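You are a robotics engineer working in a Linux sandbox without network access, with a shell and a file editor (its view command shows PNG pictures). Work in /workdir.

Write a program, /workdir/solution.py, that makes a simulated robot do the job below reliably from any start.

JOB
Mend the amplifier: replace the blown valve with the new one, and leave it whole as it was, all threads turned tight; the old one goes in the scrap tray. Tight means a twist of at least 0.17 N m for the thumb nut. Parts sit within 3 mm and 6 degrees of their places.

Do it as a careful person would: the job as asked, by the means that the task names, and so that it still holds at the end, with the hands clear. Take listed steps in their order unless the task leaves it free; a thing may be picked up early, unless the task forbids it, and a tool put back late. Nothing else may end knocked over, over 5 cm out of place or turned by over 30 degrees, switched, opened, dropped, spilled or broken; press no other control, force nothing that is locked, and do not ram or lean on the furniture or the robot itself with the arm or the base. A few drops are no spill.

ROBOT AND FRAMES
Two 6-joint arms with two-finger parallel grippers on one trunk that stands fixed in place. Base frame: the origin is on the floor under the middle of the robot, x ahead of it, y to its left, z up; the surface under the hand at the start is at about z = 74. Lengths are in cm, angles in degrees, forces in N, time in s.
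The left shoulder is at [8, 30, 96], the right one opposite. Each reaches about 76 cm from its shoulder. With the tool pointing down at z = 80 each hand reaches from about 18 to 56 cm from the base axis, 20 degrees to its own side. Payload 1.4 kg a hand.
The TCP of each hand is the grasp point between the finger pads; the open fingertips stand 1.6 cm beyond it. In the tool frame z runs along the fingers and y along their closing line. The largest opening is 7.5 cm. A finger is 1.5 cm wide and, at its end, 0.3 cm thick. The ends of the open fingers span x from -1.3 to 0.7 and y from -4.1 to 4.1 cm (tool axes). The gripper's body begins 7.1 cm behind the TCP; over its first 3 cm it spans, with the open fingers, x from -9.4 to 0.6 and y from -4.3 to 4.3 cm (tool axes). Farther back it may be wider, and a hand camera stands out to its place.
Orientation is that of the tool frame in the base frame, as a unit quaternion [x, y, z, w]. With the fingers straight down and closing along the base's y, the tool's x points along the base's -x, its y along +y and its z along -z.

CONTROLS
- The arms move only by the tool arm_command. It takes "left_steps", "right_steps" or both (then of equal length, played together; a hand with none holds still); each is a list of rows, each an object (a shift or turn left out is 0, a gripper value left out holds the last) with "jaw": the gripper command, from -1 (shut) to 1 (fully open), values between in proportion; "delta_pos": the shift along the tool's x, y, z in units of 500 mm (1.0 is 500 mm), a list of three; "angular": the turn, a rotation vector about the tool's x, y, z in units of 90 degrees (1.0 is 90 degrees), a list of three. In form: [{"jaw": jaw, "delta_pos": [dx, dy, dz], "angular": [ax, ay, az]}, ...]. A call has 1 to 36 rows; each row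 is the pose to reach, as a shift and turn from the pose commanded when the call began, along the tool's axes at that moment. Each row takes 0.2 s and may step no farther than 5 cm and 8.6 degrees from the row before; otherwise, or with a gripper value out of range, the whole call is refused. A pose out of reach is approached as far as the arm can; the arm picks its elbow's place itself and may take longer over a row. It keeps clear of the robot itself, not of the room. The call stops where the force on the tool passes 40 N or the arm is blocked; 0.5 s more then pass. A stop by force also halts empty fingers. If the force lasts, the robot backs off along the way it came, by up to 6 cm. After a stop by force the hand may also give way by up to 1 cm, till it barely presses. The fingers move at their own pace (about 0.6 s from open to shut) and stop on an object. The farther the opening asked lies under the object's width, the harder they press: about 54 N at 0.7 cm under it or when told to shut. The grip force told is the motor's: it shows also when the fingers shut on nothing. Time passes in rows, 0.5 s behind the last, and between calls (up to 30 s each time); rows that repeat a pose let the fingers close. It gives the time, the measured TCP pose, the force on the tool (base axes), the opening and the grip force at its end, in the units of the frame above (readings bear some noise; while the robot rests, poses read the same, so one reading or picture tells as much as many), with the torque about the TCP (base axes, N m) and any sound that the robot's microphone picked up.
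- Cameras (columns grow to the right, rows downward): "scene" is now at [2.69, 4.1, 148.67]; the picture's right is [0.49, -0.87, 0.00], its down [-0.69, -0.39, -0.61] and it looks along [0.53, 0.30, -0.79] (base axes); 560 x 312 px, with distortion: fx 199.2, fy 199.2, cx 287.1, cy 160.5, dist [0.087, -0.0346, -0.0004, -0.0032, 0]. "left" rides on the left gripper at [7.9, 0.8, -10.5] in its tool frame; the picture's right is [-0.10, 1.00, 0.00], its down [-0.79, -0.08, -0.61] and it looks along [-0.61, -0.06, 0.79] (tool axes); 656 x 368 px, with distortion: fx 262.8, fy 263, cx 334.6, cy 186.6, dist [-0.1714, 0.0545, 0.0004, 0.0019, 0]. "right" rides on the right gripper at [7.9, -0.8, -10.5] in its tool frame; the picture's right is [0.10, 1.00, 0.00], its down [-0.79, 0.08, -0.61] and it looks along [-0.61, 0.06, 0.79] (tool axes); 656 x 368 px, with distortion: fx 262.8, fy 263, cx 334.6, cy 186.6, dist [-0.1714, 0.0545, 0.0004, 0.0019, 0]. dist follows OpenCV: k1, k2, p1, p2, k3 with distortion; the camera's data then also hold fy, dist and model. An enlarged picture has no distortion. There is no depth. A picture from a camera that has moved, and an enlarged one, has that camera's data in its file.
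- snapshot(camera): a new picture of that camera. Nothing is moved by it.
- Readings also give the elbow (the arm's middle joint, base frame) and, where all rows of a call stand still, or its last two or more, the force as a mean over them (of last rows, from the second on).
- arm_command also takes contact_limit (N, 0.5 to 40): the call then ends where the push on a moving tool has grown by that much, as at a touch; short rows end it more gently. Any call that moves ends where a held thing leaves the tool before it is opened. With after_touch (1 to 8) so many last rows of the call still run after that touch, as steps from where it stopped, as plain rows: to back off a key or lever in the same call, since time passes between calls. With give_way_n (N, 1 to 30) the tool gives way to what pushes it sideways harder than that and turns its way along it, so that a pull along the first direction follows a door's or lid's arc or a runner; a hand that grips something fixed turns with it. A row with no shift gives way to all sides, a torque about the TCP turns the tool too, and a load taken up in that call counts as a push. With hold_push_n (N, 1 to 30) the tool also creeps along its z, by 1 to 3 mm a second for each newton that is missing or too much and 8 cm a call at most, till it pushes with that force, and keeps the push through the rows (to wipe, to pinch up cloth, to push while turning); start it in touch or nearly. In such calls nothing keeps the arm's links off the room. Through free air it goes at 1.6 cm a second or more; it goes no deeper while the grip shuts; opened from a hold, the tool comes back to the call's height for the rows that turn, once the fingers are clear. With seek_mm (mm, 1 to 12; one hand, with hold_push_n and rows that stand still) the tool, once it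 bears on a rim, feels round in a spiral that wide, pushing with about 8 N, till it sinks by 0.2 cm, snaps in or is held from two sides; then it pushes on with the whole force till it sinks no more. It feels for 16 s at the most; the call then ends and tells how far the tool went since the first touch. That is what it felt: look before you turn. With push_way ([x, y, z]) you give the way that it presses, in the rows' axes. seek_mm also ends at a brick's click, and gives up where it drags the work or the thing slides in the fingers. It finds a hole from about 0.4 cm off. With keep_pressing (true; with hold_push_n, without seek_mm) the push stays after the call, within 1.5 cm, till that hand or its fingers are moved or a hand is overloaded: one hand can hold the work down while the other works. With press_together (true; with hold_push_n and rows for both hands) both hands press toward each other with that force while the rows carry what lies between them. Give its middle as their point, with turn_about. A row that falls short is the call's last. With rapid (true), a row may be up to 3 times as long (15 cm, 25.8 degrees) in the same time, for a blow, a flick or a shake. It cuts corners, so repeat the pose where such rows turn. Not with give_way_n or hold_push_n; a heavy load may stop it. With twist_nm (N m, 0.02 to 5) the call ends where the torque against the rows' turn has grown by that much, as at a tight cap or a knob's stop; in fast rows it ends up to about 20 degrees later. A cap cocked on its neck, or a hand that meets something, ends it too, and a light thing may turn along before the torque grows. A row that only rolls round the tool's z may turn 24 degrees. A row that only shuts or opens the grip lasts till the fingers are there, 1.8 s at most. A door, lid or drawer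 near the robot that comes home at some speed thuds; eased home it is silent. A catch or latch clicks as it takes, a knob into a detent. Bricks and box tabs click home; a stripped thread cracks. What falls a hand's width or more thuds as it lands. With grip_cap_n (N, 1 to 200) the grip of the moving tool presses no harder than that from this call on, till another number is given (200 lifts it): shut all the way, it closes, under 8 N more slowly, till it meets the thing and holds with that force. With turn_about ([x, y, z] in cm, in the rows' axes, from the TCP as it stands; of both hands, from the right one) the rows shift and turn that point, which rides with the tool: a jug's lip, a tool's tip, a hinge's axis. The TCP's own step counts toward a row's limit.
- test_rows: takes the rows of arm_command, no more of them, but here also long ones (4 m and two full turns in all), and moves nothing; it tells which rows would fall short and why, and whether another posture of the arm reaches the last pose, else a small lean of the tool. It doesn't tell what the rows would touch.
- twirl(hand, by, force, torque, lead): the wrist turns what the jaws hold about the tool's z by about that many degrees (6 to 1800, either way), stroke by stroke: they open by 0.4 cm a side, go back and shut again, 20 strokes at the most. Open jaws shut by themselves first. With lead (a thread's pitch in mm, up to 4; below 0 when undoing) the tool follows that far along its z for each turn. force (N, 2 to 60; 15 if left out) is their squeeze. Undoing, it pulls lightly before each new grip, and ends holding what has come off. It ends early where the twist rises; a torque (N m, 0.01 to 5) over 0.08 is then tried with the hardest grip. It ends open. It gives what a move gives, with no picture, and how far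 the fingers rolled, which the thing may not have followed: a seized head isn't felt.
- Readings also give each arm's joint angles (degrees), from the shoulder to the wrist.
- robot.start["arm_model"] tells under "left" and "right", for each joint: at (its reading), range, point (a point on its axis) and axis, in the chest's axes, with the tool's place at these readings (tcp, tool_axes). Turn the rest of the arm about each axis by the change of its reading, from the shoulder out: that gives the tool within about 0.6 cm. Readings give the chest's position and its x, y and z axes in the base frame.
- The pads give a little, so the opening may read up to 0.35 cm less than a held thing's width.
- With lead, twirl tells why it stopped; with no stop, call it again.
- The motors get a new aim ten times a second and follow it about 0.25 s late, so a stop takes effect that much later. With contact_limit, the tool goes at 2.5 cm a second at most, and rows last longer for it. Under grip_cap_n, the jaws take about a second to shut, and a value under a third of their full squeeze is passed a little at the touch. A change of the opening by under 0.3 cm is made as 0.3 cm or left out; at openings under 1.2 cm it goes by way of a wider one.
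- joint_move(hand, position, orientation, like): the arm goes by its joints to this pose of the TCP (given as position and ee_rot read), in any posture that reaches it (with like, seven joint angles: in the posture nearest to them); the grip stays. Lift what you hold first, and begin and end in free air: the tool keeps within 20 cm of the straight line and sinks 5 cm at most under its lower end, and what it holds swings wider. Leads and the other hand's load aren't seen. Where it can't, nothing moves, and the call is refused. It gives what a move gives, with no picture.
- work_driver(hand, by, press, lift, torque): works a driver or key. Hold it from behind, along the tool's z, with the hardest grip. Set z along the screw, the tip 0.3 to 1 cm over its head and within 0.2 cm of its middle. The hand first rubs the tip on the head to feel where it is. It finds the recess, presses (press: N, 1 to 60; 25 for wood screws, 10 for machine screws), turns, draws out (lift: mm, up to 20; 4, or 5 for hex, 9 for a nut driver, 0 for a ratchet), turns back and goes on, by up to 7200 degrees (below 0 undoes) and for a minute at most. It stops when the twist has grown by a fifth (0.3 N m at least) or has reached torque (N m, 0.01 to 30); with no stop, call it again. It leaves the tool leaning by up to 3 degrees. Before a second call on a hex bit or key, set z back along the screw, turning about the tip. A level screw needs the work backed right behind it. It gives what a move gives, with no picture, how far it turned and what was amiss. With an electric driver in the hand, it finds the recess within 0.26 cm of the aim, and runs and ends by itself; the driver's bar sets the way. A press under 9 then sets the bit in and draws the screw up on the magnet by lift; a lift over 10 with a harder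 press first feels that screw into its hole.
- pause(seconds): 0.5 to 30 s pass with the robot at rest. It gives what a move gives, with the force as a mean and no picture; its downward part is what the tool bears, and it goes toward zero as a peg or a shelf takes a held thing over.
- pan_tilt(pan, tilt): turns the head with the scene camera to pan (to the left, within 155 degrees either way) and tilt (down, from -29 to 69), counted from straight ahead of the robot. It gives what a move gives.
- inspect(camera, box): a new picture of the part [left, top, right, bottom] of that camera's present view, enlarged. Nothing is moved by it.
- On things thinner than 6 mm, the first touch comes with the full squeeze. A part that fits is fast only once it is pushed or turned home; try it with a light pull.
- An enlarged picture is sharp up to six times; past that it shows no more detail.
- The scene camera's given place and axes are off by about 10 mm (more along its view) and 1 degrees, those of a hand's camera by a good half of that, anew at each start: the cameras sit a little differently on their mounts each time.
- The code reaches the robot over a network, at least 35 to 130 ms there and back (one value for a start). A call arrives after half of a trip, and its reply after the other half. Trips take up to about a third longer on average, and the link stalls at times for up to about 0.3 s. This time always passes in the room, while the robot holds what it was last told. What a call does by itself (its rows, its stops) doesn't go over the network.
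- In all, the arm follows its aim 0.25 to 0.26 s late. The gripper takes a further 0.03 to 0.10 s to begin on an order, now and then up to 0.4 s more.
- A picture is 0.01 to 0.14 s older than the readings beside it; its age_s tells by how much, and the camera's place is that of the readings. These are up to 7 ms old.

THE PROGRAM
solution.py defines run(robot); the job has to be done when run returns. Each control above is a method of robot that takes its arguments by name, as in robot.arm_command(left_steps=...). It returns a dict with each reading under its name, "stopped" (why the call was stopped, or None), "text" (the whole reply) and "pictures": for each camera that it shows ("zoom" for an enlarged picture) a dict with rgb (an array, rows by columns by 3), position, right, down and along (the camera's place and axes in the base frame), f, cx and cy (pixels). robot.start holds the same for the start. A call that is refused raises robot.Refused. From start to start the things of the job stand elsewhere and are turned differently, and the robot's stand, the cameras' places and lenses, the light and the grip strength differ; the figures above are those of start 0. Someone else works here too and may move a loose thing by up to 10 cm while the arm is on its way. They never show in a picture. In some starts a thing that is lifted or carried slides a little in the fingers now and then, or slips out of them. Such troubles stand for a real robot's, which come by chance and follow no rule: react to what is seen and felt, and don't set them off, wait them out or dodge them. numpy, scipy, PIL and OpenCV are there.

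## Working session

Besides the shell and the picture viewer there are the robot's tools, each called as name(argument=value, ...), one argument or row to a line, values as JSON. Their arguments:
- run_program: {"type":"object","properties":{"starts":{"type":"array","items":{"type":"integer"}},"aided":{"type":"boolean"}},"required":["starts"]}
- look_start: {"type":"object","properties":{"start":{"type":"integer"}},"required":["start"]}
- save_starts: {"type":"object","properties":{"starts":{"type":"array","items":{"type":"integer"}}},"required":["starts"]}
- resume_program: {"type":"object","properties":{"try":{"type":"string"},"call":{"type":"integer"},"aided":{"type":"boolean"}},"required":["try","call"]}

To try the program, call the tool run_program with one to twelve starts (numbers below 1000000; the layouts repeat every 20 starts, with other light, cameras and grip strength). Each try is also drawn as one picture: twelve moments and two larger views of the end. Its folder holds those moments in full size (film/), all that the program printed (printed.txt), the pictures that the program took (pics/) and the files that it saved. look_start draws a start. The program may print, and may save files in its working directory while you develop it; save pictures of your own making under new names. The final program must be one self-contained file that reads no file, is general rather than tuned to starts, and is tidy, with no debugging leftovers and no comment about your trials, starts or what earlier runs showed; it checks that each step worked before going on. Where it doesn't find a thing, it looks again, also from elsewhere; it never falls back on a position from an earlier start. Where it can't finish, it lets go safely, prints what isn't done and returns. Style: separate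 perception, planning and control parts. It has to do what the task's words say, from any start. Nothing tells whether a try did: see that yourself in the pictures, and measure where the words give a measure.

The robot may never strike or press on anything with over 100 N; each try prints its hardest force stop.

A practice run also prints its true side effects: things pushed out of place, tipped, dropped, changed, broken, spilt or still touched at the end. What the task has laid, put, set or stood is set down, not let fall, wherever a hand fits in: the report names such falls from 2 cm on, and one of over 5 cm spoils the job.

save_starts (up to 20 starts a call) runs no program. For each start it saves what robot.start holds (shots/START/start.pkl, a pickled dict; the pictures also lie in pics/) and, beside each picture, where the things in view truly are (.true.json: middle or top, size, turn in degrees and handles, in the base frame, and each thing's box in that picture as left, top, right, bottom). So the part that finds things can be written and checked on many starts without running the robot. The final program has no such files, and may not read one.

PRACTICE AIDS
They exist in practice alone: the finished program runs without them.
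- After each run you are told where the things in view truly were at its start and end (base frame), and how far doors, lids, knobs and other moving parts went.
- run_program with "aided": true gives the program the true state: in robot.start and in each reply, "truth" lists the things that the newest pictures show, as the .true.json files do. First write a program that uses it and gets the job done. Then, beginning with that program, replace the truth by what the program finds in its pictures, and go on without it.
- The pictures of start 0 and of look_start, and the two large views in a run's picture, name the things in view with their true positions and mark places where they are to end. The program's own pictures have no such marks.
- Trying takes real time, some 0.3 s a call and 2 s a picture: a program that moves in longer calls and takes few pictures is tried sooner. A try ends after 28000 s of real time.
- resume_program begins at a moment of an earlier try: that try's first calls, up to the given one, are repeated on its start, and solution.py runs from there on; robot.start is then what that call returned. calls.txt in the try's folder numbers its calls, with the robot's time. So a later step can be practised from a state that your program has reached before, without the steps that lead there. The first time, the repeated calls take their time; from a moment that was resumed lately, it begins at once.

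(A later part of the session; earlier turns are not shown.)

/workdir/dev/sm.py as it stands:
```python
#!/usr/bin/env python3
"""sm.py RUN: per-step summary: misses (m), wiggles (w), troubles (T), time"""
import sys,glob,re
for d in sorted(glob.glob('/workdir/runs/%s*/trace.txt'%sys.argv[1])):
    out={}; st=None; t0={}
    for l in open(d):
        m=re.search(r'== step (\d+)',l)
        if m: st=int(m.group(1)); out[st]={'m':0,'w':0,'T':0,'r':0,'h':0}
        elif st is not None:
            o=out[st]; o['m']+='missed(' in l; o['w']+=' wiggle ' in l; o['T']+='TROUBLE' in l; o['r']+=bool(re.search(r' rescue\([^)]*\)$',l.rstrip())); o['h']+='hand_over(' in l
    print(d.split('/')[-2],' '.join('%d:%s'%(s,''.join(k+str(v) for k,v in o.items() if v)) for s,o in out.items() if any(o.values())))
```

run_program(
  starts=[130,131,132,133,134,135,136,137,138,139,141,149],
  aided=true,
)

```text
start 130: the program ran to its end; ended at 1033 s after 665 calls; force stops 0; side effects: none; picture: runs/040_start130/film.png
truly, at the start (base frame, cm): valve amplifier middle [47.3, -28.7, 82.6], turned -149.0 degrees; guard cage middle [45.3, -25.4, 85.7], turned -149.0 degrees; valve shield middle [45.3, -25.4, 83.8], turned -149.0 degrees; thumb nut middle [51.1, -21.9, 90.6], turned -149.0 degrees; thumb nut middle [39.5, -29.0, 90.6], turned -149.0 degrees; scrap tray top [26.1, -48.4, 74.4], turned 45.0 degrees; scrap tray middle [26.1, -48.4, 75.5], turned -135.0 degrees; valve stand middle [36.4, -57.9, 74.9], turned -135.0 degrees
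truly, at the end (base frame, cm): valve amplifier middle [47.2, -28.7, 82.6], turned -149.0 degrees; guard cage middle [45.3, -25.4, 85.7], turned -149.0 degrees; valve shield middle [45.3, -25.4, 83.8], turned -148.0 degrees; thumb nut middle [51.1, -21.9, 90.6], turned 129.0 degrees; thumb nut middle [39.5, -29.0, 90.6], turned 143.0 degrees; blown valve middle [27.1, -48.0, 76.0], turned 114.0 degrees; scrap tray top [26.1, -48.4, 74.4], turned 45.0 degrees; scrap tray middle [26.1, -48.4, 75.5], turned -135.0 degrees; valve stand middle [36.4, -57.9, 74.9], turned -135.0 degrees; transistor middle [10.4, -67.0, 74.7], turned -135.0 degrees; white jack socket middle [14.7, -71.1, 74.7], turned -135.0 degrees; black jack socket middle [18.8, -75.6, 74.7], turned -135.0 degrees; yellow potentiometer middle [6.0, -71.3, 75.7], turned -135.0 degrees; blue potentiometer middle [10.3, -75.6, 75.7], turned -135.0 degrees; transistor middle [1.8, -67.1, 74.7], turned -135.0 degrees; red potentiometer middle [14.5, -79.8, 75.7], turned -135.0 degrees
undone: [] time 1032.4

start 131: the program ran to its end; ended at 1041 s after 639 calls; force stops 0; side effects: none; picture: runs/040_start131/film.png
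truly, at the start (base frame, cm): valve amplifier middle [44.9, 8.7, 82.6], turned -73.0 degrees; guard cage middle [41.3, 7.6, 85.7], turned -73.0 degrees; new valve middle [63.6, 16.9, 75.5], turned 119.0 degrees; valve shield middle [41.3, 7.6, 83.8], turned -73.0 degrees; thumb nut middle [39.3, 14.1, 90.6], turned -73.0 degrees; thumb nut middle [43.3, 1.1, 90.6], turned -73.0 degrees; scrap tray top [62.6, -9.3, 74.4], turned 135.0 degrees; scrap tray middle [62.6, -9.3, 75.5], turned -45.0 degrees; leaflet middle [77.7, 32.1, 87.3], turned -50.0 degrees; transistor middle [81.2, -33.6, 74.7], turned -45.0 degrees; transistor middle [81.1, -25.0, 74.7], turned -45.0 degrees
truly, at the end (base frame, cm): valve amplifier middle [44.9, 8.7, 82.6], turned -73.0 degrees; guard cage middle [41.3, 7.6, 85.7], turned -73.0 degrees; new valve middle [41.3, 7.6, 83.5], turned -118.0 degrees; valve shield middle [41.3, 7.6, 83.8], turned -72.0 degrees; thumb nut middle [39.3, 14.1, 90.6], turned 171.0 degrees; thumb nut middle [43.3, 1.1, 90.6], turned 170.0 degrees; blown valve middle [62.8, -10.0, 76.0], turned 83.0 degrees; scrap tray top [62.6, -9.3, 74.4], turned 135.0 degrees
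undone: [] time 1040.5

start 132: the program ran to its end; ended at 997 s after 669 calls; force stops 0; side effects: none; picture: runs/040_start132/film.png
truly, at the start (base frame, cm): valve amplifier middle [47.6, 15.2, 82.6], turned -69.0 degrees; guard cage middle [44.0, 13.9, 85.7], turned -69.0 degrees; new valve middle [64.6, -3.5, 75.5], turned -141.0 degrees; valve shield middle [44.0, 13.9, 83.8], turned -69.0 degrees; thumb nut middle [41.6, 20.2, 90.6], turned -69.0 degrees; thumb nut middle [46.4, 7.5, 90.6], turned -69.0 degrees; scrap tray top [69.7, -16.3, 74.4], turned 135.0 degrees; scrap tray middle [69.7, -16.3, 75.5], turned -45.0 degrees; leaflet middle [76.6, 29.9, 87.3], turned -35.0 degrees
truly, at the end (base frame, cm): valve amplifier middle [47.6, 15.2, 82.6], turned -69.0 degrees; guard cage middle [44.1, 13.9, 85.7], turned -69.0 degrees; valve shield middle [44.0, 13.9, 83.8], turned -70.0 degrees; thumb nut middle [41.6, 20.3, 90.6], turned 22.0 degrees; thumb nut middle [46.4, 7.5, 90.6], turned -8.0 degrees; blown valve middle [70.3, -15.4, 75.9], turned -92.0 degrees; scrap tray top [69.7, -16.3, 74.4], turned 135.0 degrees
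undone: [] time 996.7

start 133: the program ran to its end; ended at 991 s after 642 calls; force stops 0; side effects: none; picture: runs/040_start133/film.png
truly, at the start (base frame, cm): valve amplifier middle [46.6, 26.5, 82.6], turned -71.0 degrees; guard cage middle [43.0, 25.2, 85.7], turned -71.0 degrees; new valve middle [44.4, 5.4, 75.5], turned -139.0 degrees; valve shield middle [43.0, 25.2, 83.8], turned -71.0 degrees; thumb nut middle [40.8, 31.7, 90.6], turned -71.0 degrees; thumb nut middle [45.2, 18.8, 90.6], turned -71.0 degrees; scrap tray top [42.7, -5.8, 74.4], turned 90.0 degrees; transistor middle [44.7, -30.0, 74.7], turned -90.0 degrees; transistor middle [38.7, -36.2, 74.7], turned -90.0 degrees; yellow potentiometer middle [44.7, -36.2, 75.7], turned -90.0 degrees; white jack socket middle [50.7, -29.8, 74.7], turned -90.0 degrees; blue potentiometer middle [50.7, -36.2, 75.7], turned -90.0 degrees; pedal battery middle [37.7, -43.2, 74.8], turned -90.0 degrees; circuit board middle [49.2, -43.2, 75.6], turned -90.0 degrees; parts rest middle [49.2, -43.2, 74.6], turned -90.0 degrees; black jack socket middle [56.7, -30.2, 74.7], turned -90.0 degrees
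truly, at the end (base frame, cm): valve amplifier middle [46.6, 26.5, 82.6], turned -71.0 degrees; guard cage middle [43.1, 25.3, 85.7], turned -71.0 degrees; new valve middle [43.0, 25.2, 83.5], turned -180.0 degrees; valve shield middle [43.0, 25.2, 83.8], turned -71.0 degrees; thumb nut middle [40.8, 31.7, 90.6], turned -63.0 degrees; thumb nut middle [45.2, 18.8, 90.6], turned -120.0 degrees; blown valve middle [43.6, -5.1, 76.0], turned -176.0 degrees; scrap tray top [42.7, -5.8, 74.4], turned 90.0 degrees; pedal battery middle [37.7, -43.2, 74.8], turned -90.0 degrees; pedal base middle [49.2, -54.0, 75.0], turned -90.0 degrees; pedal cover middle [49.2, -64.8, 75.5], turned -90.0 degrees; circuit board middle [49.2, -43.2, 75.6], turned -90.0 degrees; yellow potentiometer middle [44.7, -36.2, 75.7], turned -90.0 degrees; parts rest middle [49.2, -43.2, 74.6], turned -90.0 degrees; blue potentiometer middle [50.7, -36.2, 75.7], turned -90.0 degrees
undone: [] time 990.9

start 134: the program ran to its end; ended at 1031 s after 653 calls; force stops 0; side effects: none; picture: runs/040_start134/film.png
truly, at the start (base frame, cm): valve amplifier middle [49.1, 7.7, 82.6], turned -109.0 degrees; guard cage middle [45.5, 9.0, 85.7], turned -109.0 degrees; new valve middle [65.2, 1.6, 75.6], turned -99.0 degrees; valve shield middle [45.5, 9.0, 83.8], turned -109.0 degrees; thumb nut middle [47.8, 15.4, 90.6], turned -109.0 degrees; thumb nut middle [43.3, 2.6, 90.6], turned -109.0 degrees; scrap tray top [52.7, -15.8, 74.4], turned 90.0 degrees; transistor middle [48.7, -46.2, 74.7], turned -90.0 degrees; scrap tray middle [52.7, -15.8, 75.5], turned -90.0 degrees; yellow potentiometer middle [54.7, -46.2, 75.7], turned -90.0 degrees; pedal battery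 middle [47.7, -53.2, 74.8], turned -90.0 degrees; black jack socket middle [66.7, -40.2, 74.7], turned -90.0 degrees; circuit board middle [59.2, -53.2, 75.6], turned -90.0 degrees; parts rest middle [59.2, -53.2, 74.6], turned -90.0 degrees; valve stand middle [66.7, -15.2, 74.9], turned -90.0 degrees; foot switch middle [69.9, -53.2, 76.0], turned -90.0 degrees
truly, at the end (base frame, cm): valve amplifier middle [49.1, 7.7, 82.6], turned -109.0 degrees; guard cage middle [45.6, 9.0, 85.7], turned -109.0 degrees; valve shield middle [45.5, 9.0, 83.8], turned -110.0 degrees; thumb nut middle [47.8, 15.4, 90.6], turned -64.0 degrees; thumb nut middle [43.3, 2.6, 90.6], turned 180.0 degrees; blown valve middle [53.3, -15.6, 76.0], turned -140.0 degrees; scrap tray top [52.7, -15.8, 74.4], turned 90.0 degrees; pedal battery middle [47.7, -53.2, 74.8], turned -90.0 degrees; transistor middle [48.7, -46.2, 74.7], turned -90.0 degrees; yellow potentiometer middle [54.7, -46.2, 75.7], turned -90.0 degrees; transistor middle [54.7, -40.0, 74.7], turned -90.0 degrees; circuit board middle [59.2, -53.2, 75.6], turned -90.0 degrees; parts rest middle [59.2, -53.2, 74.6], turned -90.0 degrees
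undone: [] time 1030.1

start 135: the program ran to its end; ended at 1055 s after 676 calls; force stops 0; side effects: none; picture: runs/040_start135/film.png
truly, at the start (base frame, cm): valve amplifier middle [51.2, -24.5, 82.6], turned -138.0 degrees; guard cage middle [48.7, -21.7, 85.7], turned -138.0 degrees; new valve middle [32.3, -45.1, 75.5], turned 144.0 degrees; valve shield middle [48.7, -21.7, 83.8], turned -138.0 degrees; thumb nut middle [53.8, -17.1, 90.6], turned -138.0 degrees; thumb nut middle [43.6, -26.2, 90.6], turned -138.0 degrees; scrap tray top [22.6, -44.9, 74.4], turned 45.0 degrees; scrap tray middle [22.6, -44.9, 75.5], turned -135.0 degrees; valve stand middle [41.7, -44.1, 74.9], turned -120.0 degrees; transistor middle [6.9, -63.4, 74.7], turned -135.0 degrees; white jack socket middle [11.2, -67.6, 74.7], turned -135.0 degrees
truly, at the end (base frame, cm): valve amplifier middle [51.2, -24.5, 82.6], turned -138.0 degrees; guard cage middle [48.7, -21.7, 85.7], turned -138.0 degrees; valve shield middle [48.7, -21.7, 83.8], turned -138.0 degrees; thumb nut middle [53.8, -17.1, 90.6], turned -69.0 degrees; thumb nut middle [43.6, -26.2, 90.6], turned 121.0 degrees; blown valve middle [22.8, -45.2, 76.0], turned 170.0 degrees; scrap tray top [22.4, -44.8, 74.4], turned 46.0 degrees; scrap tray middle [22.4, -44.8, 75.5], turned -134.0 degrees; white jack socket middle [11.2, -67.6, 74.7], turned -135.0 degrees; black jack socket middle [15.2, -72.0, 74.7], turned -135.0 degrees; valve stand middle [41.7, -44.1, 74.9], turned -120.0 degrees; blue potentiometer middle [6.7, -72.1, 75.7], turned -135.0 degrees; yellow potentiometer middle [2.5, -67.8, 75.7], turned -135.0 degrees; red potentiometer middle [11.0, -76.3,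 75.7], turned -135.0 degrees; circuit board middle [0.7, -75.9, 75.6], turned -135.0 degrees; parts rest middle [0.7, -75.9, 74.6], turned -135.0 degrees
undone: [] time 1054.5

start 136: the program ran to its end; ended at 1061 s after 671 calls; force stops 0; side effects: none; picture: runs/040_start136/film.png
truly, at the start (base frame, cm): valve amplifier middle [46.9, 31.2, 82.6], turned -71.0 degrees; keeper bar middle [43.3, 30.0, 88.6], turned -71.0 degrees; guard cage middle [43.3, 30.0, 85.7], turned -71.0 degrees; new valve middle [56.3, 12.0, 75.5], turned 111.0 degrees; valve shield middle [43.3, 30.0, 83.8], turned -71.0 degrees; thumb nut middle [41.1, 36.4, 90.6], turned -71.0 degrees; thumb nut middle [45.4, 23.5, 90.6], turned -71.0 degrees; scrap tray top [41.9, 2.0, 74.4], turned -30.0 degrees; transistor middle [44.7, -30.0, 74.7], turned -90.0 degrees; transistor middle [38.7, -36.2, 74.7], turned -90.0 degrees; yellow potentiometer middle [44.7, -36.2, 75.7], turned -90.0 degrees; white jack socket middle [50.7, -29.8, 74.7], turned -90.0 degrees; blue potentiometer middle [50.7, -36.2, 75.7], turned -90.0 degrees; pedal battery middle [37.7, -43.2, 74.8], turned -90.0 degrees; circuit board middle [49.2, -43.2, 75.6], turned -90.0 degrees; parts rest middle [49.2, -43.2, 74.6], turned -90.0 degrees
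truly, at the end (base frame, cm): valve amplifier middle [46.9, 31.2, 82.6], turned -71.0 degrees; keeper bar middle [43.3, 29.9, 88.6], turned -71.0 degrees; guard cage middle [43.3, 30.1, 85.7], turned -71.0 degrees; new valve middle [43.3, 30.0, 83.5], turned 137.0 degrees; valve shield middle [43.3, 30.0, 83.8], turned -71.0 degrees; thumb nut middle [41.1, 36.4, 90.6], turned 111.0 degrees; thumb nut middle [45.4, 23.5, 90.6], turned -88.0 degrees; blown valve middle [41.5, 2.3, 76.0], turned 116.0 degrees; scrap tray top [41.9, 2.0, 74.4], turned -30.0 degrees; pedal battery middle [37.7, -43.2, 74.8], turned -90.0 degrees; pedal base middle [49.2, -54.0, 75.0], turned -90.0 degrees; pedal cover middle [49.2, -64.8, 75.5], turned -90.0 degrees; circuit board middle [49.2, -43.2, 75.6], turned -90.0 degrees; yellow potentiometer middle [44.7, -36.2, 75.7], turned -90.0 degrees; parts rest middle [49.2, -43.2, 74.6], turned -90.0 degrees; blue potentiometer middle [50.7, -36.2, 75.7], turned -90.0 degrees
While fitting the keeper bar: the robot refused arm_command: row 3 steps farther than a row can; nothing moved.
While fitting the keeper bar: the robot refused arm_command: row 3 steps farther than a row can; nothing moved.
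While tightening a thumb nut: the left arm was stopped (stopped in row 5 (left hand): the held thing left the tool; the commanded pose is now the measured one).
undone: [] time 1060.3

start 137: the program ran to its end; ended at 1000 s after 644 calls; force stops 0; side effects: none; picture: runs/040_start137/film.png
truly, at the start (base frame, cm): valve amplifier middle [48.8, 21.2, 82.6], turned -52.0 degrees; guard cage middle [45.8, 18.8, 85.7], turned -52.0 degrees; new valve middle [40.3, 7.8, 75.5], turned -102.0 degrees; valve shield middle [45.8, 18.8, 83.8], turned -52.0 degrees; thumb nut middle [41.6, 24.1, 90.6], turned -52.0 degrees; thumb nut middle [50.0, 13.5, 90.6], turned -52.0 degrees; scrap tray top [62.2, -6.4, 74.4], turned -34.0 degrees; scrap tray middle [62.2, -6.4, 75.5], turned 146.0 degrees; leaflet middle [73.4, 33.1, 87.3], turned -60.0 degrees; transistor middle [81.1, -25.0, 74.7], turned -45.0 degrees; transistor middle [81.2, -33.6, 74.7], turned -45.0 degrees
truly, at the end (base frame, cm): valve amplifier middle [48.8, 21.2, 82.6], turned -52.0 degrees; guard cage middle [45.7, 18.8, 85.7], turned -52.0 degrees; new valve middle [45.8, 18.8, 83.5], turned -45.0 degrees; valve shield middle [45.8, 18.8, 83.8], turned -51.0 degrees; thumb nut middle [41.6, 24.1, 90.6], turned -120.0 degrees; thumb nut middle [50.0, 13.5, 90.6], turned -165.0 degrees; blown valve middle [62.7, -6.6, 76.0], turned 56.0 degrees; scrap tray top [62.2, -6.4, 74.4], turned -34.0 degrees
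undone: [] time 999.8

start 138: the program ran to its end; ended at 1003 s after 666 calls; force stops 0; side effects: none; picture: runs/040_start138/film.png
truly, at the start (base frame, cm): valve amplifier middle [48.3, 14.2, 82.6], turned -68.0 degrees; guard cage middle [44.8, 12.8, 85.7], turned -68.0 degrees; new valve middle [67.4, 2.4, 75.5], turned 148.0 degrees; valve shield middle [44.8, 12.8, 83.8], turned -68.0 degrees; thumb nut middle [42.3, 19.1, 90.6], turned -68.0 degrees; thumb nut middle [47.3, 6.5, 90.6], turned -68.0 degrees; scrap tray top [49.4, -12.3, 74.4], turned 157.0 degrees; transistor middle [49.7, -40.0, 74.7], turned -90.0 degrees; transistor middle [43.7, -46.2, 74.7], turned -90.0 degrees; yellow potentiometer middle [49.7, -46.2, 75.7], turned -90.0 degrees; scrap tray middle [49.4, -12.3, 75.5], turned -23.0 degrees; blue potentiometer middle [55.7, -46.2, 75.7], turned -90.0 degrees; pedal battery middle [42.7, -53.2, 74.8], turned -90.0 degrees; valve stand middle [61.7, -15.2, 74.9], turned -90.0 degrees; circuit board middle [54.2, -53.2, 75.6], turned -90.0 degrees; red potentiometer middle [61.7, -46.2, 75.7], turned -90.0 degrees
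truly, at the end (base frame, cm): valve amplifier middle [48.3, 14.2, 82.6], turned -68.0 degrees; guard cage middle [44.7, 12.7, 85.7], turned -68.0 degrees; valve shield middle [44.8, 12.8, 83.8], turned -68.0 degrees; thumb nut middle [42.2, 19.1, 90.6], turned -102.0 degrees; thumb nut middle [47.3, 6.5, 90.6], turned 176.0 degrees; blown valve middle [49.8, -12.7, 76.0], turned 67.0 degrees; scrap tray top [49.4, -12.3, 74.4], turned 157.0 degrees; pedal battery middle [42.7, -53.2, 74.8], turned -90.0 degrees; transistor middle [43.7, -46.2, 74.7], turned -90.0 degrees; yellow potentiometer middle [49.7, -46.2, 75.7], turned -90.0 degrees; transistor middle [49.7, -40.0, 74.7], turned -90.0 degrees; circuit board middle [54.2, -53.2, 75.6], turned -90.0 degrees; parts rest middle [54.2, -53.2, 74.6], turned -90.0 degrees; pedal base middle [54.2, -64.0, 75.0], turned -90.0 degrees; blue potentiometer middle [55.7, -46.2, 75.7], turned -90.0 degrees
undone: [] time 1002.6

start 139: the program ran to its end; ended at 1045 s after 675 calls; force stops 0; side effects: none; picture: runs/040_start139/film.png
truly, at the start (base frame, cm): valve amplifier middle [46.9, 10.2, 82.6], turned -85.0 degrees; guard cage middle [43.1, 9.9, 85.7], turned -85.0 degrees; new valve middle [72.8, -22.0, 75.6], turned -169.0 degrees; valve shield middle [43.1, 9.9, 83.8], turned -85.0 degrees; thumb nut middle [42.5, 16.7, 90.6], turned -85.0 degrees; thumb nut middle [43.7, 3.1, 90.6], turned -85.0 degrees; scrap tray top [61.2, -14.5, 74.4], turned -27.0 degrees; scrap tray middle [61.2, -14.5, 75.5], turned 153.0 degrees; leaflet middle [74.7, 27.0, 87.3], turned -56.0 degrees; valve stand middle [79.1, -13.1, 74.9], turned -45.0 degrees
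truly, at the end (base frame, cm): valve amplifier middle [46.9, 10.2, 82.6], turned -85.0 degrees; guard cage middle [43.0, 9.9, 85.7], turned -85.0 degrees; new valve middle [43.1, 9.9, 83.5], turned -48.0 degrees; valve shield middle [43.1, 9.9, 83.8], turned -85.0 degrees; thumb nut middle [42.5, 16.7, 90.6], turned -158.0 degrees; thumb nut middle [43.7, 3.1, 90.6], turned -114.0 degrees; blown valve middle [60.6, -15.2, 75.9], turned -145.0 degrees; scrap tray top [61.2, -14.5, 74.4], turned -27.0 degrees
undone: [] time 1044.3

start 141: the program ran to its end; ended at 1229 s after 761 calls; force stops 0; side effects: none; picture: runs/040_start141/film.png
truly, at the start (base frame, cm): valve amplifier middle [44.7, 15.1, 82.6], turned -63.0 degrees; guard cage middle [41.3, 13.3, 85.7], turned -63.0 degrees; new valve middle [80.1, -17.9, 75.6], turned -71.0 degrees; valve shield middle [41.3, 13.3, 83.8], turned -63.0 degrees; thumb nut middle [38.2, 19.4, 90.6], turned -63.0 degrees; thumb nut middle [44.4, 7.3, 90.6], turned -63.0 degrees; scrap tray top [63.5, -9.3, 74.4], turned -41.0 degrees; scrap tray middle [63.5, -9.3, 75.5], turned 139.0 degrees; leaflet middle [78.1, 28.1, 87.3], turned -52.0 degrees
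truly, at the end (base frame, cm): valve amplifier middle [44.6, 15.1, 82.6], turned -63.0 degrees; guard cage middle [41.4, 13.3, 85.7], turned -63.0 degrees; new valve middle [41.3, 13.3, 83.5], turned 136.0 degrees; valve shield middle [41.3, 13.3, 83.8], turned -63.0 degrees; thumb nut middle [38.2, 19.4, 90.6], turned -120.0 degrees; thumb nut middle [44.4, 7.3, 90.6], turned -157.0 degrees; blown valve middle [64.5, -8.8, 76.0], turned -133.0 degrees; scrap tray top [63.5, -9.3, 74.4], turned -41.0 degrees
undone: [] time 1228.9

start 149: the program ran to its end; ended at 1059 s after 638 calls; force stops 0; side effects: none; picture: runs/040_start149/film.png
truly, at the start (base frame, cm): valve amplifier middle [47.7, 10.3, 82.6], turned -74.0 degrees; guard cage middle [44.0, 9.2, 85.7], turned -74.0 degrees; new valve middle [69.3, 15.0, 75.5], turned -141.0 degrees; valve shield middle [44.0, 9.2, 83.8], turned -74.0 degrees; thumb nut middle [42.1, 15.7, 90.6], turned -74.0 degrees; thumb nut middle [45.9, 2.7, 90.6], turned -74.0 degrees; scrap tray top [62.6, -9.3, 74.4], turned 135.0 degrees; scrap tray middle [62.6, -9.3, 75.5], turned -45.0 degrees; leaflet middle [73.8, 31.5, 87.3], turned -43.0 degrees; transistor middle [81.2, -33.6, 74.7], turned -45.0 degrees; transistor middle [81.1, -25.0, 74.7], turned -45.0 degrees
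truly, at the end (base frame, cm): valve amplifier middle [47.7, 10.3, 82.6], turned -74.0 degrees; guard cage middle [43.9, 9.3, 85.7], turned -74.0 degrees; new valve middle [44.0, 9.2, 83.5], turned -156.0 degrees; valve shield middle [44.0, 9.2, 83.8], turned -74.0 degrees; thumb nut middle [42.1, 15.7, 90.6], turned -102.0 degrees; thumb nut middle [45.9, 2.7, 90.6], turned -61.0 degrees; blown valve middle [63.5, -9.1, 76.0], turned 84.0 degrees; scrap tray top [62.6, -9.3, 74.4], turned 135.0 degrees
undone: [] time 1058.2
```

```bash
cd /workdir/dev; for s in 130 131 132 133 134 135 136 137 138 139 141 149; do ./sm.py 040_start$s | tail -4 | cut -c1-250; done
```

```text
040_start130 9:w1 10:w2
040_start131 7:r1h1 9:w2 10:w1
040_start132 6:h1 7:m4 9:w1 10:w1
040_start133 7:m1h1 9:w1 10:w1
040_start134 9:w1 10:w1
040_start135 7:h2 9:w2 10:w1
040_start136 7:h1 9:m8w5T2 10:w1 12:T1
040_start137 7:m1h1 9:w1 10:w1
040_start138 7:r1h1 9:w1 10:w1
040_start139 7:h2 9:w2 10:w1
040_start141 6:h1 7:m12r6 9:w1 10:w1
040_start149 7:m2 9:w1 10:w1
```

```bash
cd /workdir/dev; cat p8_skills.py
```

```text
# =============================================================================
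# Control: moving about and looking
# =============================================================================

def required(plan, purpose):
    if plan is None:
        raise Trouble(f"found no way to {purpose}")
    return plan


class Lookout:
    """Moves the arms through free air and keeps the world up to date from pictures."""

    def __init__(self, rig):
        self.rig, self.arms, self.calibration = rig, rig.arms, rig.calibration
        self.world = World(rig.calibration, rig.arms)
        self.planner = Planner(self.world)

    def travel(self, arm, goal, opening=None, room=2.4):
        path = self.planner.route(arm, goal, max(arm.opening, opening or 0), room)
        arm.droop = np.zeros(6)
        arm.follow(required(path, f"move the {arm.hand} hand there"), step=2.4 if self.world.load(arm) else 4.8,
                   opening=opening)

    def rest(self, arm, room=3.5):
        if gap(arm.pose, self.planner.rest_pose(arm.hand))[0] > 4:
            self.travel(arm, self.planner.rest_pose(arm.hand), room=room)

    def rest_arms(self):
        for arm in self.arms.values():
            self.rest(arm)

    def engage(self, hand):
        """A hand's arm, with the other arm out of its way."""
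        self.rest(self.arms[other_hand(hand)])
        return self.arms[hand]

    def picture_of(self, camera, thing, pose=None, margin=8):
        corners = corners_of(self.world.shape(thing))
        return self.rig.picture(camera, apply(thing.pose if pose is None else pose, corners), margin)

    def measure_mount(self, arm):
        """Find where a hand's camera sits from how it sees the fingers at different openings."""
        fit, good = None, 0
        for opening in (7.5, 3.0, 5.0, 4.0):
            if abs(arm.opening - opening) > 0.3:
                arm.play([arm.aim] * 2, opening)
            view = self.rig.picture(arm.hand, apply(arm.pose, [(1, -6, -4), (1, 6, -4), (0, 0, 3)]))
            latest = self.world.fit_fingers(view, fit)
            if latest.support > 0.6:
                fit, good = latest, good + 1
            if good == 2:
                break
        if fit:
            self.calibration.mount[arm.hand] = inverse(fit.pose) @ CAMERA_MOUNT[arm.hand]

    def calibrate(self, arm):
        """Learn an arm's errors by looking at the amplifier from several sides."""
        target, good = apply(self.world.chassis.pose, (0, 2, 11)), 0
        for tool in self.planner.viewpoints(arm.hand, target, (24, 30, 37, 45), 6, 6):
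            self.travel(arm, tool, Arm.OPEN, room=5.5)
            view = self.picture_of(arm.hand, self.world.chassis)
            if self.world.observe_amplifier(view):
                good += 1
            elif self.world.relearn_arm(view):
                good = 1
            if good == 3:
                return
        if not good:
            raise Trouble(f"the {arm.hand} hand's camera does not find the amplifier")

    def sight_amplifier(self, camera):
        return self.world.observe_amplifier(self.picture_of(camera, self.world.chassis))

    def need_amplifier(self, arm):
        """Look at the amplifier from a hand, and from the head if that fails."""
        view = self.picture_of(arm.hand, self.world.chassis)
        if not self.world.observe_amplifier(view):
            if not self.sight_amplifier("scene"):
                raise Trouble("the amplifier is not where it was")
            self.world.relearn_arm(view)

    def sight(self, thing, *cameras):
        """Correct the place of a thing on the table, or look for it if someone has moved it."""
        likely = None
        for camera in cameras:
            fit = self.world.fit_resting(self.picture_of(camera, thing, margin=25), thing, thing.pose, 0.6, 4)
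            if fit.amount > 25 and fit.support > thing.sure:
                thing.put(fit.pose)
                return
            if fit.amount > 25 and fit.support > 0.52 and np.linalg.norm(thing.middle(fit.pose) - thing.middle()) < 1.2:
                likely = fit
        thing.lose()
        self.find_in(self.rig.picture(cameras[0]), thing)
        if likely and not thing.known:
            thing.put(likely.pose)
        if not thing.known:
            raise Trouble(f"the {thing.name} is not where it was")

    def seems_moved(self, camera, thing):
        """Whether a picture speaks against the place of a thing on the table."""
        fit = self.world.fit_resting(self.picture_of(camera, thing, margin=25), thing, thing.pose, 0.6, 4)
        return fit.amount > 25 and (fit.support < 0.45 or np.linalg.norm(thing.middle(fit.pose) - thing.middle()) > 0.6)

    def sight_load(self, arm, thing):
        """Correct where a thing sits in the hand."""
        view = self.picture_of(arm.hand, thing, margin=25)
        fit = self.world.fit_gripped(view, thing, 0.25, 2.5)
        if fit.support < 0.75:
            wide = self.world.fit_gripped(view, thing, 0.8, 12)
            fit = wide if wide.support > fit.support + 0.1 else fit
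        if fit.support > 0.5:
            thing.put(fit.pose, arm)

    def nearest_free_arms(self, target):
        arms = [arm for arm in self.arms.values() if self.world.load(arm) is None]
        return sorted(arms, key=lambda arm: np.linalg.norm(target - arm_base(arm.hand)))

    def hand_views(self, target, distances, room, count):
        """Bring a camera to some places from which it sees a point. Yields its hand at each."""
        places = ((arm, tool) for arm in self.nearest_free_arms(target)
                  for tool in self.planner.viewpoints(arm.hand, target, distances, room, min(count, 2)))
        for arm, tool in itertools.islice(places, count):
            self.travel(self.engage(arm.hand), tool, Arm.OPEN, room=room - 0.8)
            yield arm.hand

    def outlooks(self):
        """Views of the table: from the head, then from the hands, around the amplifier first."""
        yield self.rig.overview(0.0)
        self.rest_arms()
        for pan in (25.0, -25.0):
            yield self.rig.overview(pan)
        if self.world.chassis.known:
            around = apply(self.world.chassis.pose, [(0, 14, 0), (-15, 4, 0), (15, 4, 0)])
            for target in [*around, *np.column_stack(combinations((40, 65), (0, 25, -25), TABLE))]:
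                for hand in self.hand_views(target, (32, 38, 45), 5, 1):
                    yield self.rig.picture(hand)

    def find_near(self, camera, thing, guess):
        """Find out whether, and how, a thing lies near a pose."""
        view, amplifier = self.picture_of(camera, thing, guess, margin=14), thing is self.world.chassis
        pose = self.world.recognise(view, thing, guess, 2.5)
        thing.known = False
        if pose is not None and amplifier:
            self.calibration.place_amplifier(pose)
            thing.known = self.world.observe_amplifier(view)
        elif pose is not None:
            thing.found_at(pose)
            if len(thing.slopes) > 1 and np.linalg.norm(thing.middle() - view.pose[:3, 3]) > 36:
                self.look_closely(thing)

    def look_closely(self, thing):
        """Check with a hand's camera on a small thing that was made out from afar."""
        for hand in self.hand_views(thing.middle(), (20, 25, 31), 3.2, 3):
            self.find_near(hand, thing, thing.pose)
            if thing.known:
                return
        thing.lose()

    def find_on_seat(self, camera, part):
        """Find out whether a part that was last near its seat sits there, or has stuck over it."""
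        world = self.world
        if part.seat is None or part.offset is None or not world.chassis.known:
            return
        seat = world.chassis.pose @ part.seat
        if np.linalg.norm((part.pose - seat)[:2, 3]) > 4:
            return
        fit = world.fit_seated(self.picture_of(camera, part, seat, 20), part)
        if fit.support < 0.7 or fit.amount < 20:
            part.lose()
        elif not world.near_seat(part, fit.pose, 1.0 if part in world.nuts else 0.6):
            part.put(fit.pose)
        elif not world.fitted(part):
            part.put(seat, world.chassis)

    def find_in(self, view, thing):
        """Look at the likeliest places in a view for a lost thing."""
        self.find_on_seat(view.camera, thing)
        for guess in [] if thing.known else self.world.guesses(view, thing):
            self.find_near(view.camera, thing, guess)
            if thing.known:
                return

    def survey(self, needed, optional=()):
        """Find the things that are lost, and map the table."""
        for number, view in enumerate(self.outlooks()):
            if number == 0 and self.world.chassis.known:
                self.world.chassis.known = self.sight_amplifier("scene")
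            for thing in [*needed, *optional] if number == 0 else needed:
                if not thing.known:
                    self.find_in(self.rig.place_view(view), thing)
            if all(thing.known for thing in needed):
                self.rest_arms()
                self.world.map_table(self.rig.overview(0.0))
                return
        raise Trouble("cannot find the " + " and the ".join(thing.name for thing in needed if not thing.known))

    def locate(self, thing):
        """See to it that a loose thing is known, and lies level with what bears it."""
        if thing.carrier is None:
            if not thing.known:
                self.survey([self.world.chassis, thing])
            thing.put(raised(thing.pose, thing.floor(thing.pose) - thing.bottom(thing.pose)))


# =============================================================================
# Control: handling the parts
# =============================================================================

class Fitting:
    """A gripped part on its way down to its seat. `aside` and heights count from that seat."""

    def __init__(self, arm, chassis, part, pose):
        self.arm, self.chassis, self.part, self.handling = arm, chassis, part, part.handling
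        self.seat = inverse(chassis.pose) @ pose
        self.aside, self.guided = np.zeros(2), False

    def tool(self, height, offset=(0, 0), spin=0.0):
        return (self.chassis.pose @ shift(*(self.aside + offset), height) @ self.seat @ turn_z(spin)
                @ inverse(self.part.offset))

    def place(self):
        x, y, height = (inverse(self.chassis.pose) @ self.part.pose)[:3, 3] - self.seat[:3, 3]
        return np.array([x, y]), height

    def go(self, height, step):
        """Aim for a height. Returns whether the part gets down to it."""
        self.arm.move(self.tool(height), step=step, rest=1)
        return self.place()[1] < height + 0.6

    def line_up(self, height):
        """Come to a height from above, so that the joints trail as they will farther down."""
        for _ in range(3):
            self.go(height + (0.5 if self.guided else 1.3), 0.7)
            if self.guided:
                return
            if self.go(height, 0.45):
                self.arm.trim(self.tool(height), 0.6)
            if np.linalg.norm(self.place()[0] - self.aside) < self.handling.capture:
                return

    def wiggle(self, height, size, phase=0):
        """Slide and turn the part to and fro across its place while it bears down lightly."""
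        angles, spin = np.radians(144 * np.arange(10) + 50 * phase), (5 if self.guided else 3) * size
        tools = [self.tool(height, size * np.array([np.cos(angle), np.sin(angle)]), spin * ((n + phase) % 3 - 1))
                 for n, angle in enumerate(angles)] + [self.tool(height)]
        self.arm.play([self.arm.aim_for(tool) for tool in tools for _ in range(2)])

    def lower(self, goal, enough):
        """Go down in short steps toward a height, till the part is below `enough`."""
        search, misses, height = HoleSearch(self.aside, self.handling.capture), 0, self.place()[1]
        while True:
            start, height = self.place()[0], max(height - 1.4, goal)
            free = self.go(height, 0.35 if misses or height < 1.5 else 0.7)
            at, reached = self.place()
            if not self.guided and (free and goal > 0.5 or reached > self.handling.lift - 1.5):
                self.arm.trim(self.tool(height), 0.6)
                free = True
            if not free and enough < reached < self.handling.slides and misses % 2 == 0:
                self.guided = reached < self.handling.catches[0] - 0.5
                size = min(1.0, 0.5 + 0.12 * misses) if self.guided else min(0.7, 0.35 + 0.1 * misses)
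                self.wiggle(reached - (0.45 if self.guided else 0.7), size, misses // 2)
                at, settled = self.place()
                self.guided = settled < self.handling.catches[0] - 0.35
                if settled < reached - 0.35:
                    self.aside, height = at, settled
                    continue
            if reached < enough and height < goal + 0.6:
                break
            if not free:
                misses += 1
                if misses > (4 if self.handling.slides and not self.guided else 18):
                    raise Trouble(f"the {self.part.name} does not go on")
                search.missed(start, at)
                self.aside, height = search.best(), reached + 0.4
                self.line_up(height)
        if np.linalg.norm(at) > 0.85:
            raise Trouble(f"the {self.part.name} has slid off its place")
        if misses:
            self.aside, self.guided = at, True


class Hands(Lookout):
    """Grasps, carries, sets down and mates parts."""

    def aim_from_above(self, arm, thing, grasp, planned):
        """Look at a thing from over it. Returns the tool's pose for a grasp, unless that is far from the plan."""
        tool = thing.pose @ grasp
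        for _ in range(2):
            before, hover = tool, arm.pose
            if self.world.fitted(thing):
                self.need_amplifier(arm)
            else:
                self.sight(thing, arm.hand)
            tool = thing.pose @ grasp
            if ((np.array(gap(planned, tool)) > (1.6, 7)).any() or gap(hover, arm.pose)[0] > 2
                    or self.calibration.margin(arm.hand, tool) < 1.5):
                return None
            if gap(before, tool)[0] < 0.5:
                break
            arm.move(backed_off(tool, HOVER - 1), step=1)
        return tool

    def pinch(self, arm, thing, planned, opening):
        """Close a hand on a thing at a tool pose. Returns False if that has to be planned anew."""
        grasp = inverse(thing.pose) @ planned
        self.travel(self.engage(arm.hand), backed_off(planned, HOVER), opening)
        for trusted in (self.world.fitted(thing), True):
            tool = self.aim_from_above(arm, thing, grasp, planned)
            if tool is None:
                return False
            arm.move(backed_off(tool, 2.5), step=1.2)
            arm.settle(backed_off(tool, 2.5), PINCH, 0.2, 1.5, tries=2)
            if trusted or not self.seems_moved(arm.hand, thing):
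< truncated lines 317-515 >
...    """Push a gripped part down till it snaps in, or at least withstands a light pull."""
        tool, foot, self.rig.sounds = arm.pose, part.pose[:3, 3], ""
        arm.close(40)
        for force in (12, 21, 27, 32, 36):
            arm.push(tool, foot, force)
            if "snap" in self.rig.sounds:
                break
        arm.push(tool, foot, 0)
        if "snap" not in self.rig.sounds:
            tool = arm.pose
            arm.push(tool, foot, -5)
            risen = arm.pose[2, 3] - tool[2, 3]
            arm.push(tool, foot, 3)
            if risen > 0.3:
                raise Trouble(f"the {part.name} did not snap in")

    def check_seated(self, arm, part):
        """See that a part sits on its seat."""
        self.need_amplifier(arm)
        fit = self.world.fit_seated(self.picture_of(arm.hand, part, margin=20), part)
        if fit.support < 0.5 or not self.world.near_seat(part, fit.pose, 0.6):
            part.lose()
            raise Trouble(f"the {part.name} does not sit right")


# =============================================================================
# Control: turning a thumb nut
# =============================================================================

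class Wrench:
    """A hand at a thumb nut. Spins count counter-clockwise, in the nut's seat frame."""

    PITCH, FREE = 0.1, 0.6
    FIRM, TIGHT = 200, 0.3

    def __init__(self, arm, chassis, nut, grasp, low, high):
        self.arm, self.chassis, self.nut = arm, chassis, nut
        self.handling = nut.handling
        self.grasp, self.low, self.high = self.handling.grasps[grasp], low, high
        self.middle = self.spin = (low + high) / 2
        self.height = 0.0

    def nut_pose(self, spin=None):
        return self.chassis.pose @ self.nut.seat @ shift(0, 0, self.height) @ turn_z(self.spin if spin is None else spin)

    def tool(self):
        return self.nut_pose() @ self.grasp

    def advance(self, spin, threaded):
        self.height = np.clip(self.height + threaded * self.PITCH * (spin - self.spin) / 360, 0, self.FREE)
        self.spin = spin

    def sweep(self, end, threaded, pull=0.0, step=24):
        """Motor poses for a turn to a spin, following the thread or not."""
        aims, count = [], max(1, int(np.ceil(abs(end - self.spin) / step)))
        for spin in np.linspace(self.spin, end, count + 1)[1:]:
            self.advance(spin, threaded)
            aims.append(self.arm.aim_for(raised(self.tool(), pull)))
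        return aims

    def wind_back(self, spin):
        """Open the fingers and turn them to a spin."""
        self.arm.open(self.handling.opening - 0.1)
        self.arm.droop /= 2
        self.arm.play(self.sweep(spin, False), rapid=True)
        self.arm.settle(self.tool(), PINCH, 0.15, 3.0, tries=1)
        self.arm.settle(self.tool(), PINCH, 0.4, 5.0, tries=3)

    def stroke(self, end, force, pull=0.0, step=24, **options):
        """Grip the nut and turn it toward a spin. Returns the number of turns, and whether it got there."""
        arm, start = self.arm, self.spin
        aims = [arm.aim] * 2 + self.sweep(end, True, pull, step)
        free = arm.play(aims, 0, rapid=True, grip_cap_n=force, **options)
        if not free:
            x_axis = (inverse(self.nut_pose((start + end) / 2)) @ arm.pose @ inverse(self.grasp))[:3, 0]
            self.advance((start + end) / 2 + bearing(x_axis), True)
        self.nut.put(self.nut_pose(), self.chassis)
        if not arm.grips(self.handling.width):
            raise Trouble("the fingers lost the thumb nut")
        return abs(self.spin - start) / 360, free

    def comes_off(self):
        """Pull lightly, and take the nut away if it follows."""
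        self.arm.move(raised(self.tool(), 2.0), step=0.5, rest=1)
        if self.arm.pose[2, 3] < self.tool()[2, 3] + 0.9:
            self.arm.move(raised(self.tool(), 0.2), step=0.5)
            return False
        self.arm.play(self.sweep(self.middle, False, pull=2.2), rapid=True)
        self.arm.move(raised(self.tool(), HOVER), step=1.2)
        self.nut.put(self.arm.pose @ inverse(self.grasp), self.arm)
        return True

    def is_tight(self):
        """Whether a short, slow turn from a fresh and firm grip meets the twist of a tight nut."""
        self.wind_back(min(self.middle + 36, self.high))
        self.arm.play(self.sweep(self.spin - 6, False))
        self.arm.close(self.FIRM)
        return not self.stroke(max(self.spin - 60, self.low), self.FIRM, step=6, twist_nm=self.TIGHT)[1]


# =============================================================================
# The job
# =============================================================================

@dataclass
class Step:
    """An action on a thing. The job goes on after a step that is not vital has failed."""

    label: str
    action: object
    thing: Thing = None
    vital: bool = True


class Repair(Hands):
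    """The steps of the job. Each goes on from whatever state its thing is in."""

    def __init__(self, rig):
        super().__init__(rig)
        self.holds = {}

    def steps(self):
        world = self.world
        yield Step("finding the parts", self.prepare)
        for part in world.covers:
            yield Step(f"taking off the {part.name}", self.take_off, part)
            yield Step(f"picking up the {part.name}", self.stand_up, part, vital=part not in world.nuts)
        for nut in world.nuts:
            yield Step("picking up the thumb nut", self.stand_up, nut, vital=False)
        yield Step("scrapping the blown valve", self.scrap, world.old_valve)
        for part in (world.new_valve, world.shield, world.bar, world.cage):
            yield Step(f"fitting the {part.name}", self.fit_part, part)
        for nut in sorted(world.nuts[::-1], key=lambda one: not one.known):
            yield Step("tightening a thumb nut", self.fit_nut, nut)
        yield Step("checking the amplifier", self.finish)

    def wake(self):
        """Raise the hands from wherever they start, and move them out of the head's view."""
        for arm in self.arms.values():
            rises = np.arange(0, 12.1, 2)
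            arm.move(raised(arm.pose, rises[self.calibration.margin(arm.hand, raised(arm.pose, rises)) > 0].max(initial=0)))
            self.measure_mount(arm)
            self.rest(arm)

    def prepare(self, _):
        world = self.world
        self.wake()
        self.survey([world.chassis])
        for arm in self.arms.values():
            self.calibrate(self.engage(arm.hand))
        self.rest_arms()
        self.survey([world.chassis, world.tray, world.new_valve], [world.stand])
        self.planner.choose_cage_handling()
        self.planner.allot_spots()

    def wrench_for(self, nut, hold=None):
        hold, low, high = required(self.planner.strokes(nut, hold), "turn the thumb nut")
        wrench = Wrench(self.arms[hold.hand], self.world.chassis, nut, hold.grasp, low, high)
        if self.world.fitted(nut):
            wrench.height = nut.offset[2, 3] - nut.seat[2, 3]
            if not any(self.grasp(nut, hold, wrench.nut_pose()) for _ in range(2)):
                raise Trouble("the amplifier has moved")
        return wrench

    def unscrew(self, nut):
        wrench = self.wrench_for(nut)
        arm, turns = wrench.arm, wrench.height / wrench.PITCH
        if turns == 0:
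            self.learn_bias(arm, nut)
        for count in itertools.count():
            if count:
                wrench.wind_back(wrench.low)
            if count % 5 == 1:
                self.sight_amplifier(arm.hand)
            last = turns + (wrench.high - wrench.spin) / 360 > 5.7
            turns += wrench.stroke(wrench.high, wrench.FIRM if count < 2 else 30, pull=0.7 * last)[0]
            if last and wrench.comes_off():
                return
            if turns > 12:
                raise Trouble("the thumb nut does not come off")

    def take_off(self, part):
        if part.carrier is None:
            return
        if part in self.world.nuts and self.world.fitted(part):
            self.unscrew(part)
        if part not in self.planner.spots or self.planner.transfer(part, self.planner.spot(part)) is None:
            self.planner.allot_spots()
        arm, pose = self.bring(part, lambda: required(self.planner.spot(part), f"put the {part.name} aside"))
        self.holds[part] = Hold(arm.hand, part.grasp)
        self.travel(arm, raised(pose @ inverse(part.offset), HOVER))
        self.sight_load(arm, part)
        self.set_down(arm, part, pose)
        self.sight(part, arm.hand)

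    def stand_up(self, part):
        """See to it that a part that may have fallen stands upright on the table."""
        for _ in range(7):
            self.locate(part)
            if part.carrier is None and part.stands_on_table():
                return
            if self.world.fitted(part):
                self.take_off(part)
            else:
                self.rescue(part)
        raise Trouble(f"the {part.name} does not stand up")

    def scrap(self, valve):
        tray = self.world.tray
        self.locate(tray)
        for _ in range(3):
            arm, pose = self.bring(valve, self.planner.in_tray)
            in_tray, before = inverse(tray.pose) @ pose, tray.pose
            self.travel(arm, raised(pose @ inverse(valve.offset), HOVER))
            self.sight_load(arm, valve)
            self.sight(tray, arm.hand, "scene")
            if (np.array(gap(before, tray.pose)) < (1.5, 8)).all():
                break
        else:
            raise Trouble("the scrap tray does not stay in its place")
        self.set_down(arm, valve, tray.pose @ in_tray)
        self.rest(arm)
        if not self.world.tray_is_filled(self.picture_of("scene", tray)):
            valve.lose()
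            raise Trouble("the blown valve is not in the tray")
        self.world.things.remove(valve)

    def fit_part(self, part):
        handling, arm = part.handling, None
        if not self.world.fitted(part):
            place = self.planner.socket if part is self.world.new_valve else lambda: self.planner.seat(part)
            arm, pose = self.bring(part, place, self.holds.get(part))
            self.mate(arm, part, pose)
            if handling.snaps and angle_between(arm.pose[:3, 2], -UP) > 33:
                self.release(arm, part, self.world.chassis)
                arm = None
        if handling.snaps:
            while arm is None:
                hold, pose = required(self.planner.pressing(part), f"press the {part.name} home")
                arm = self.arms[hold.hand] if self.grasp(part, hold, pose) else None
            self.press_home(arm, part)
        if arm:
            self.release(arm, part, self.world.chassis)
            self.check_seated(arm, part)

    def screw_down(self, wrench):
        """Turn a nut till it is tight. Returns False if it jams early or never gets there."""
        left = wrench.height / wrench.PITCH - wrench.stroke(wrench.low, 15, pull=-0.25, twist_nm=0.3)[0]
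        for count in range(70):
            wrench.wind_back(wrench.high)
            if count % 5 == 0:
                self.sight_amplifier(wrench.arm.hand)
            turns, free = wrench.stroke(wrench.low, 30, pull=-0.25, twist_nm=0.15)
            left -= turns
            if not free and all(wrench.is_tight() for _ in range(3)):
                return left < 2
            if left < -5:
                break
        return False

    def fit_nut(self, nut):
        if self.world.fitted(nut):
            wrench = self.wrench_for(nut)
        else:
            arm, _ = self.bring(nut, lambda: self.planner.seat(nut), self.holds.get(nut))
            wrench = self.wrench_for(nut, Hold(arm.hand, nut.grasp))
            self.mate(arm, nut, wrench.nut_pose(), wrench.FREE)
            wrench.height = wrench.FREE
        tight = self.screw_down(wrench)
        self.release(wrench.arm, nut, self.world.chassis)
        if not tight:
            self.unscrew(nut)
            raise Trouble("the thumb nut did not run down its thread")
        nut.offset = nut.seat

    def finish(self, _):
        self.rest_arms()
        self.rig.overview(0.0)
        if not self.sight_amplifier("scene"):
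            raise Trouble("the amplifier does not look as it did")

    def back_off(self):
        """Note what has slipped, open the hands that carry nothing, and get them into free air."""
        for arm in self.arms.values():
            thing = self.world.load(arm)
            if thing and not arm.grips(thing.handling.width, 1.1):
                thing.lose()
            if self.world.load(arm) is None and arm.reading("gripper_force") > 4:
                with suppress(Trouble):
                    arm.relax()
                arm.open(min(Arm.OPEN, max(arm.opening + 1.3, 3.5)))
        for arm in sorted(self.arms.values(), key=lambda one: self.world.load(one) is not None):
            arm.move(self.planner.way_out(arm), step=1.0)
            if self.world.load(arm) is None:
                self.rest(arm)

    def recover(self, thing):
        """After a trouble, look at everything afresh."""
        self.back_off()
        world = self.world
        if thing and not thing.known:
            self.rig.overview(0.0)
            self.find_on_seat("scene", thing)
        lost = [one for one in world.things if not one.known and one.carrier is None and one is not world.stand]
        self.survey([world.chassis], lost)
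        if thing and world.fitted(thing):
            self.find_on_seat("scene", thing)
        self.planner.choose_cage_handling()
        self.planner.spots.clear()

    def give_up(self):
        """Put down what is in the hands, if there is a way, and move them clear."""
        for action in (self.back_off, self.put_down, self.back_off):
            try:
                action()
            except Trouble as trouble:
                print(f"While letting go: {trouble}.")

    def put_down(self):
        for arm in self.arms.values():
            thing = self.world.load(arm)
            if thing in self.world.covers:
                self.take_off(thing)
            elif thing:
                self.scrap(thing)

    def attempt(self, step):
        for count in range(6 if step.vital else 3):
            try:
                if count:
                    self.recover(step.thing)
                step.action(step.thing)
                return True
            except Trouble as trouble:
                print(f"While {step.label}: {trouble}.")
        self.give_up()
        return False

    def run(self):
        """Returns the labels of the steps that are not done."""
        steps = self.steps()
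        for step in steps:
            if not self.attempt(step) and step.vital:
                return [one.label for one in (step, *steps) if one.vital]
        return []


def run(robot):
    undone = Repair(Rig(robot)).run()
    print("Not done: " + "; ".join(undone) + "." if undone else "The amplifier is mended.")
```

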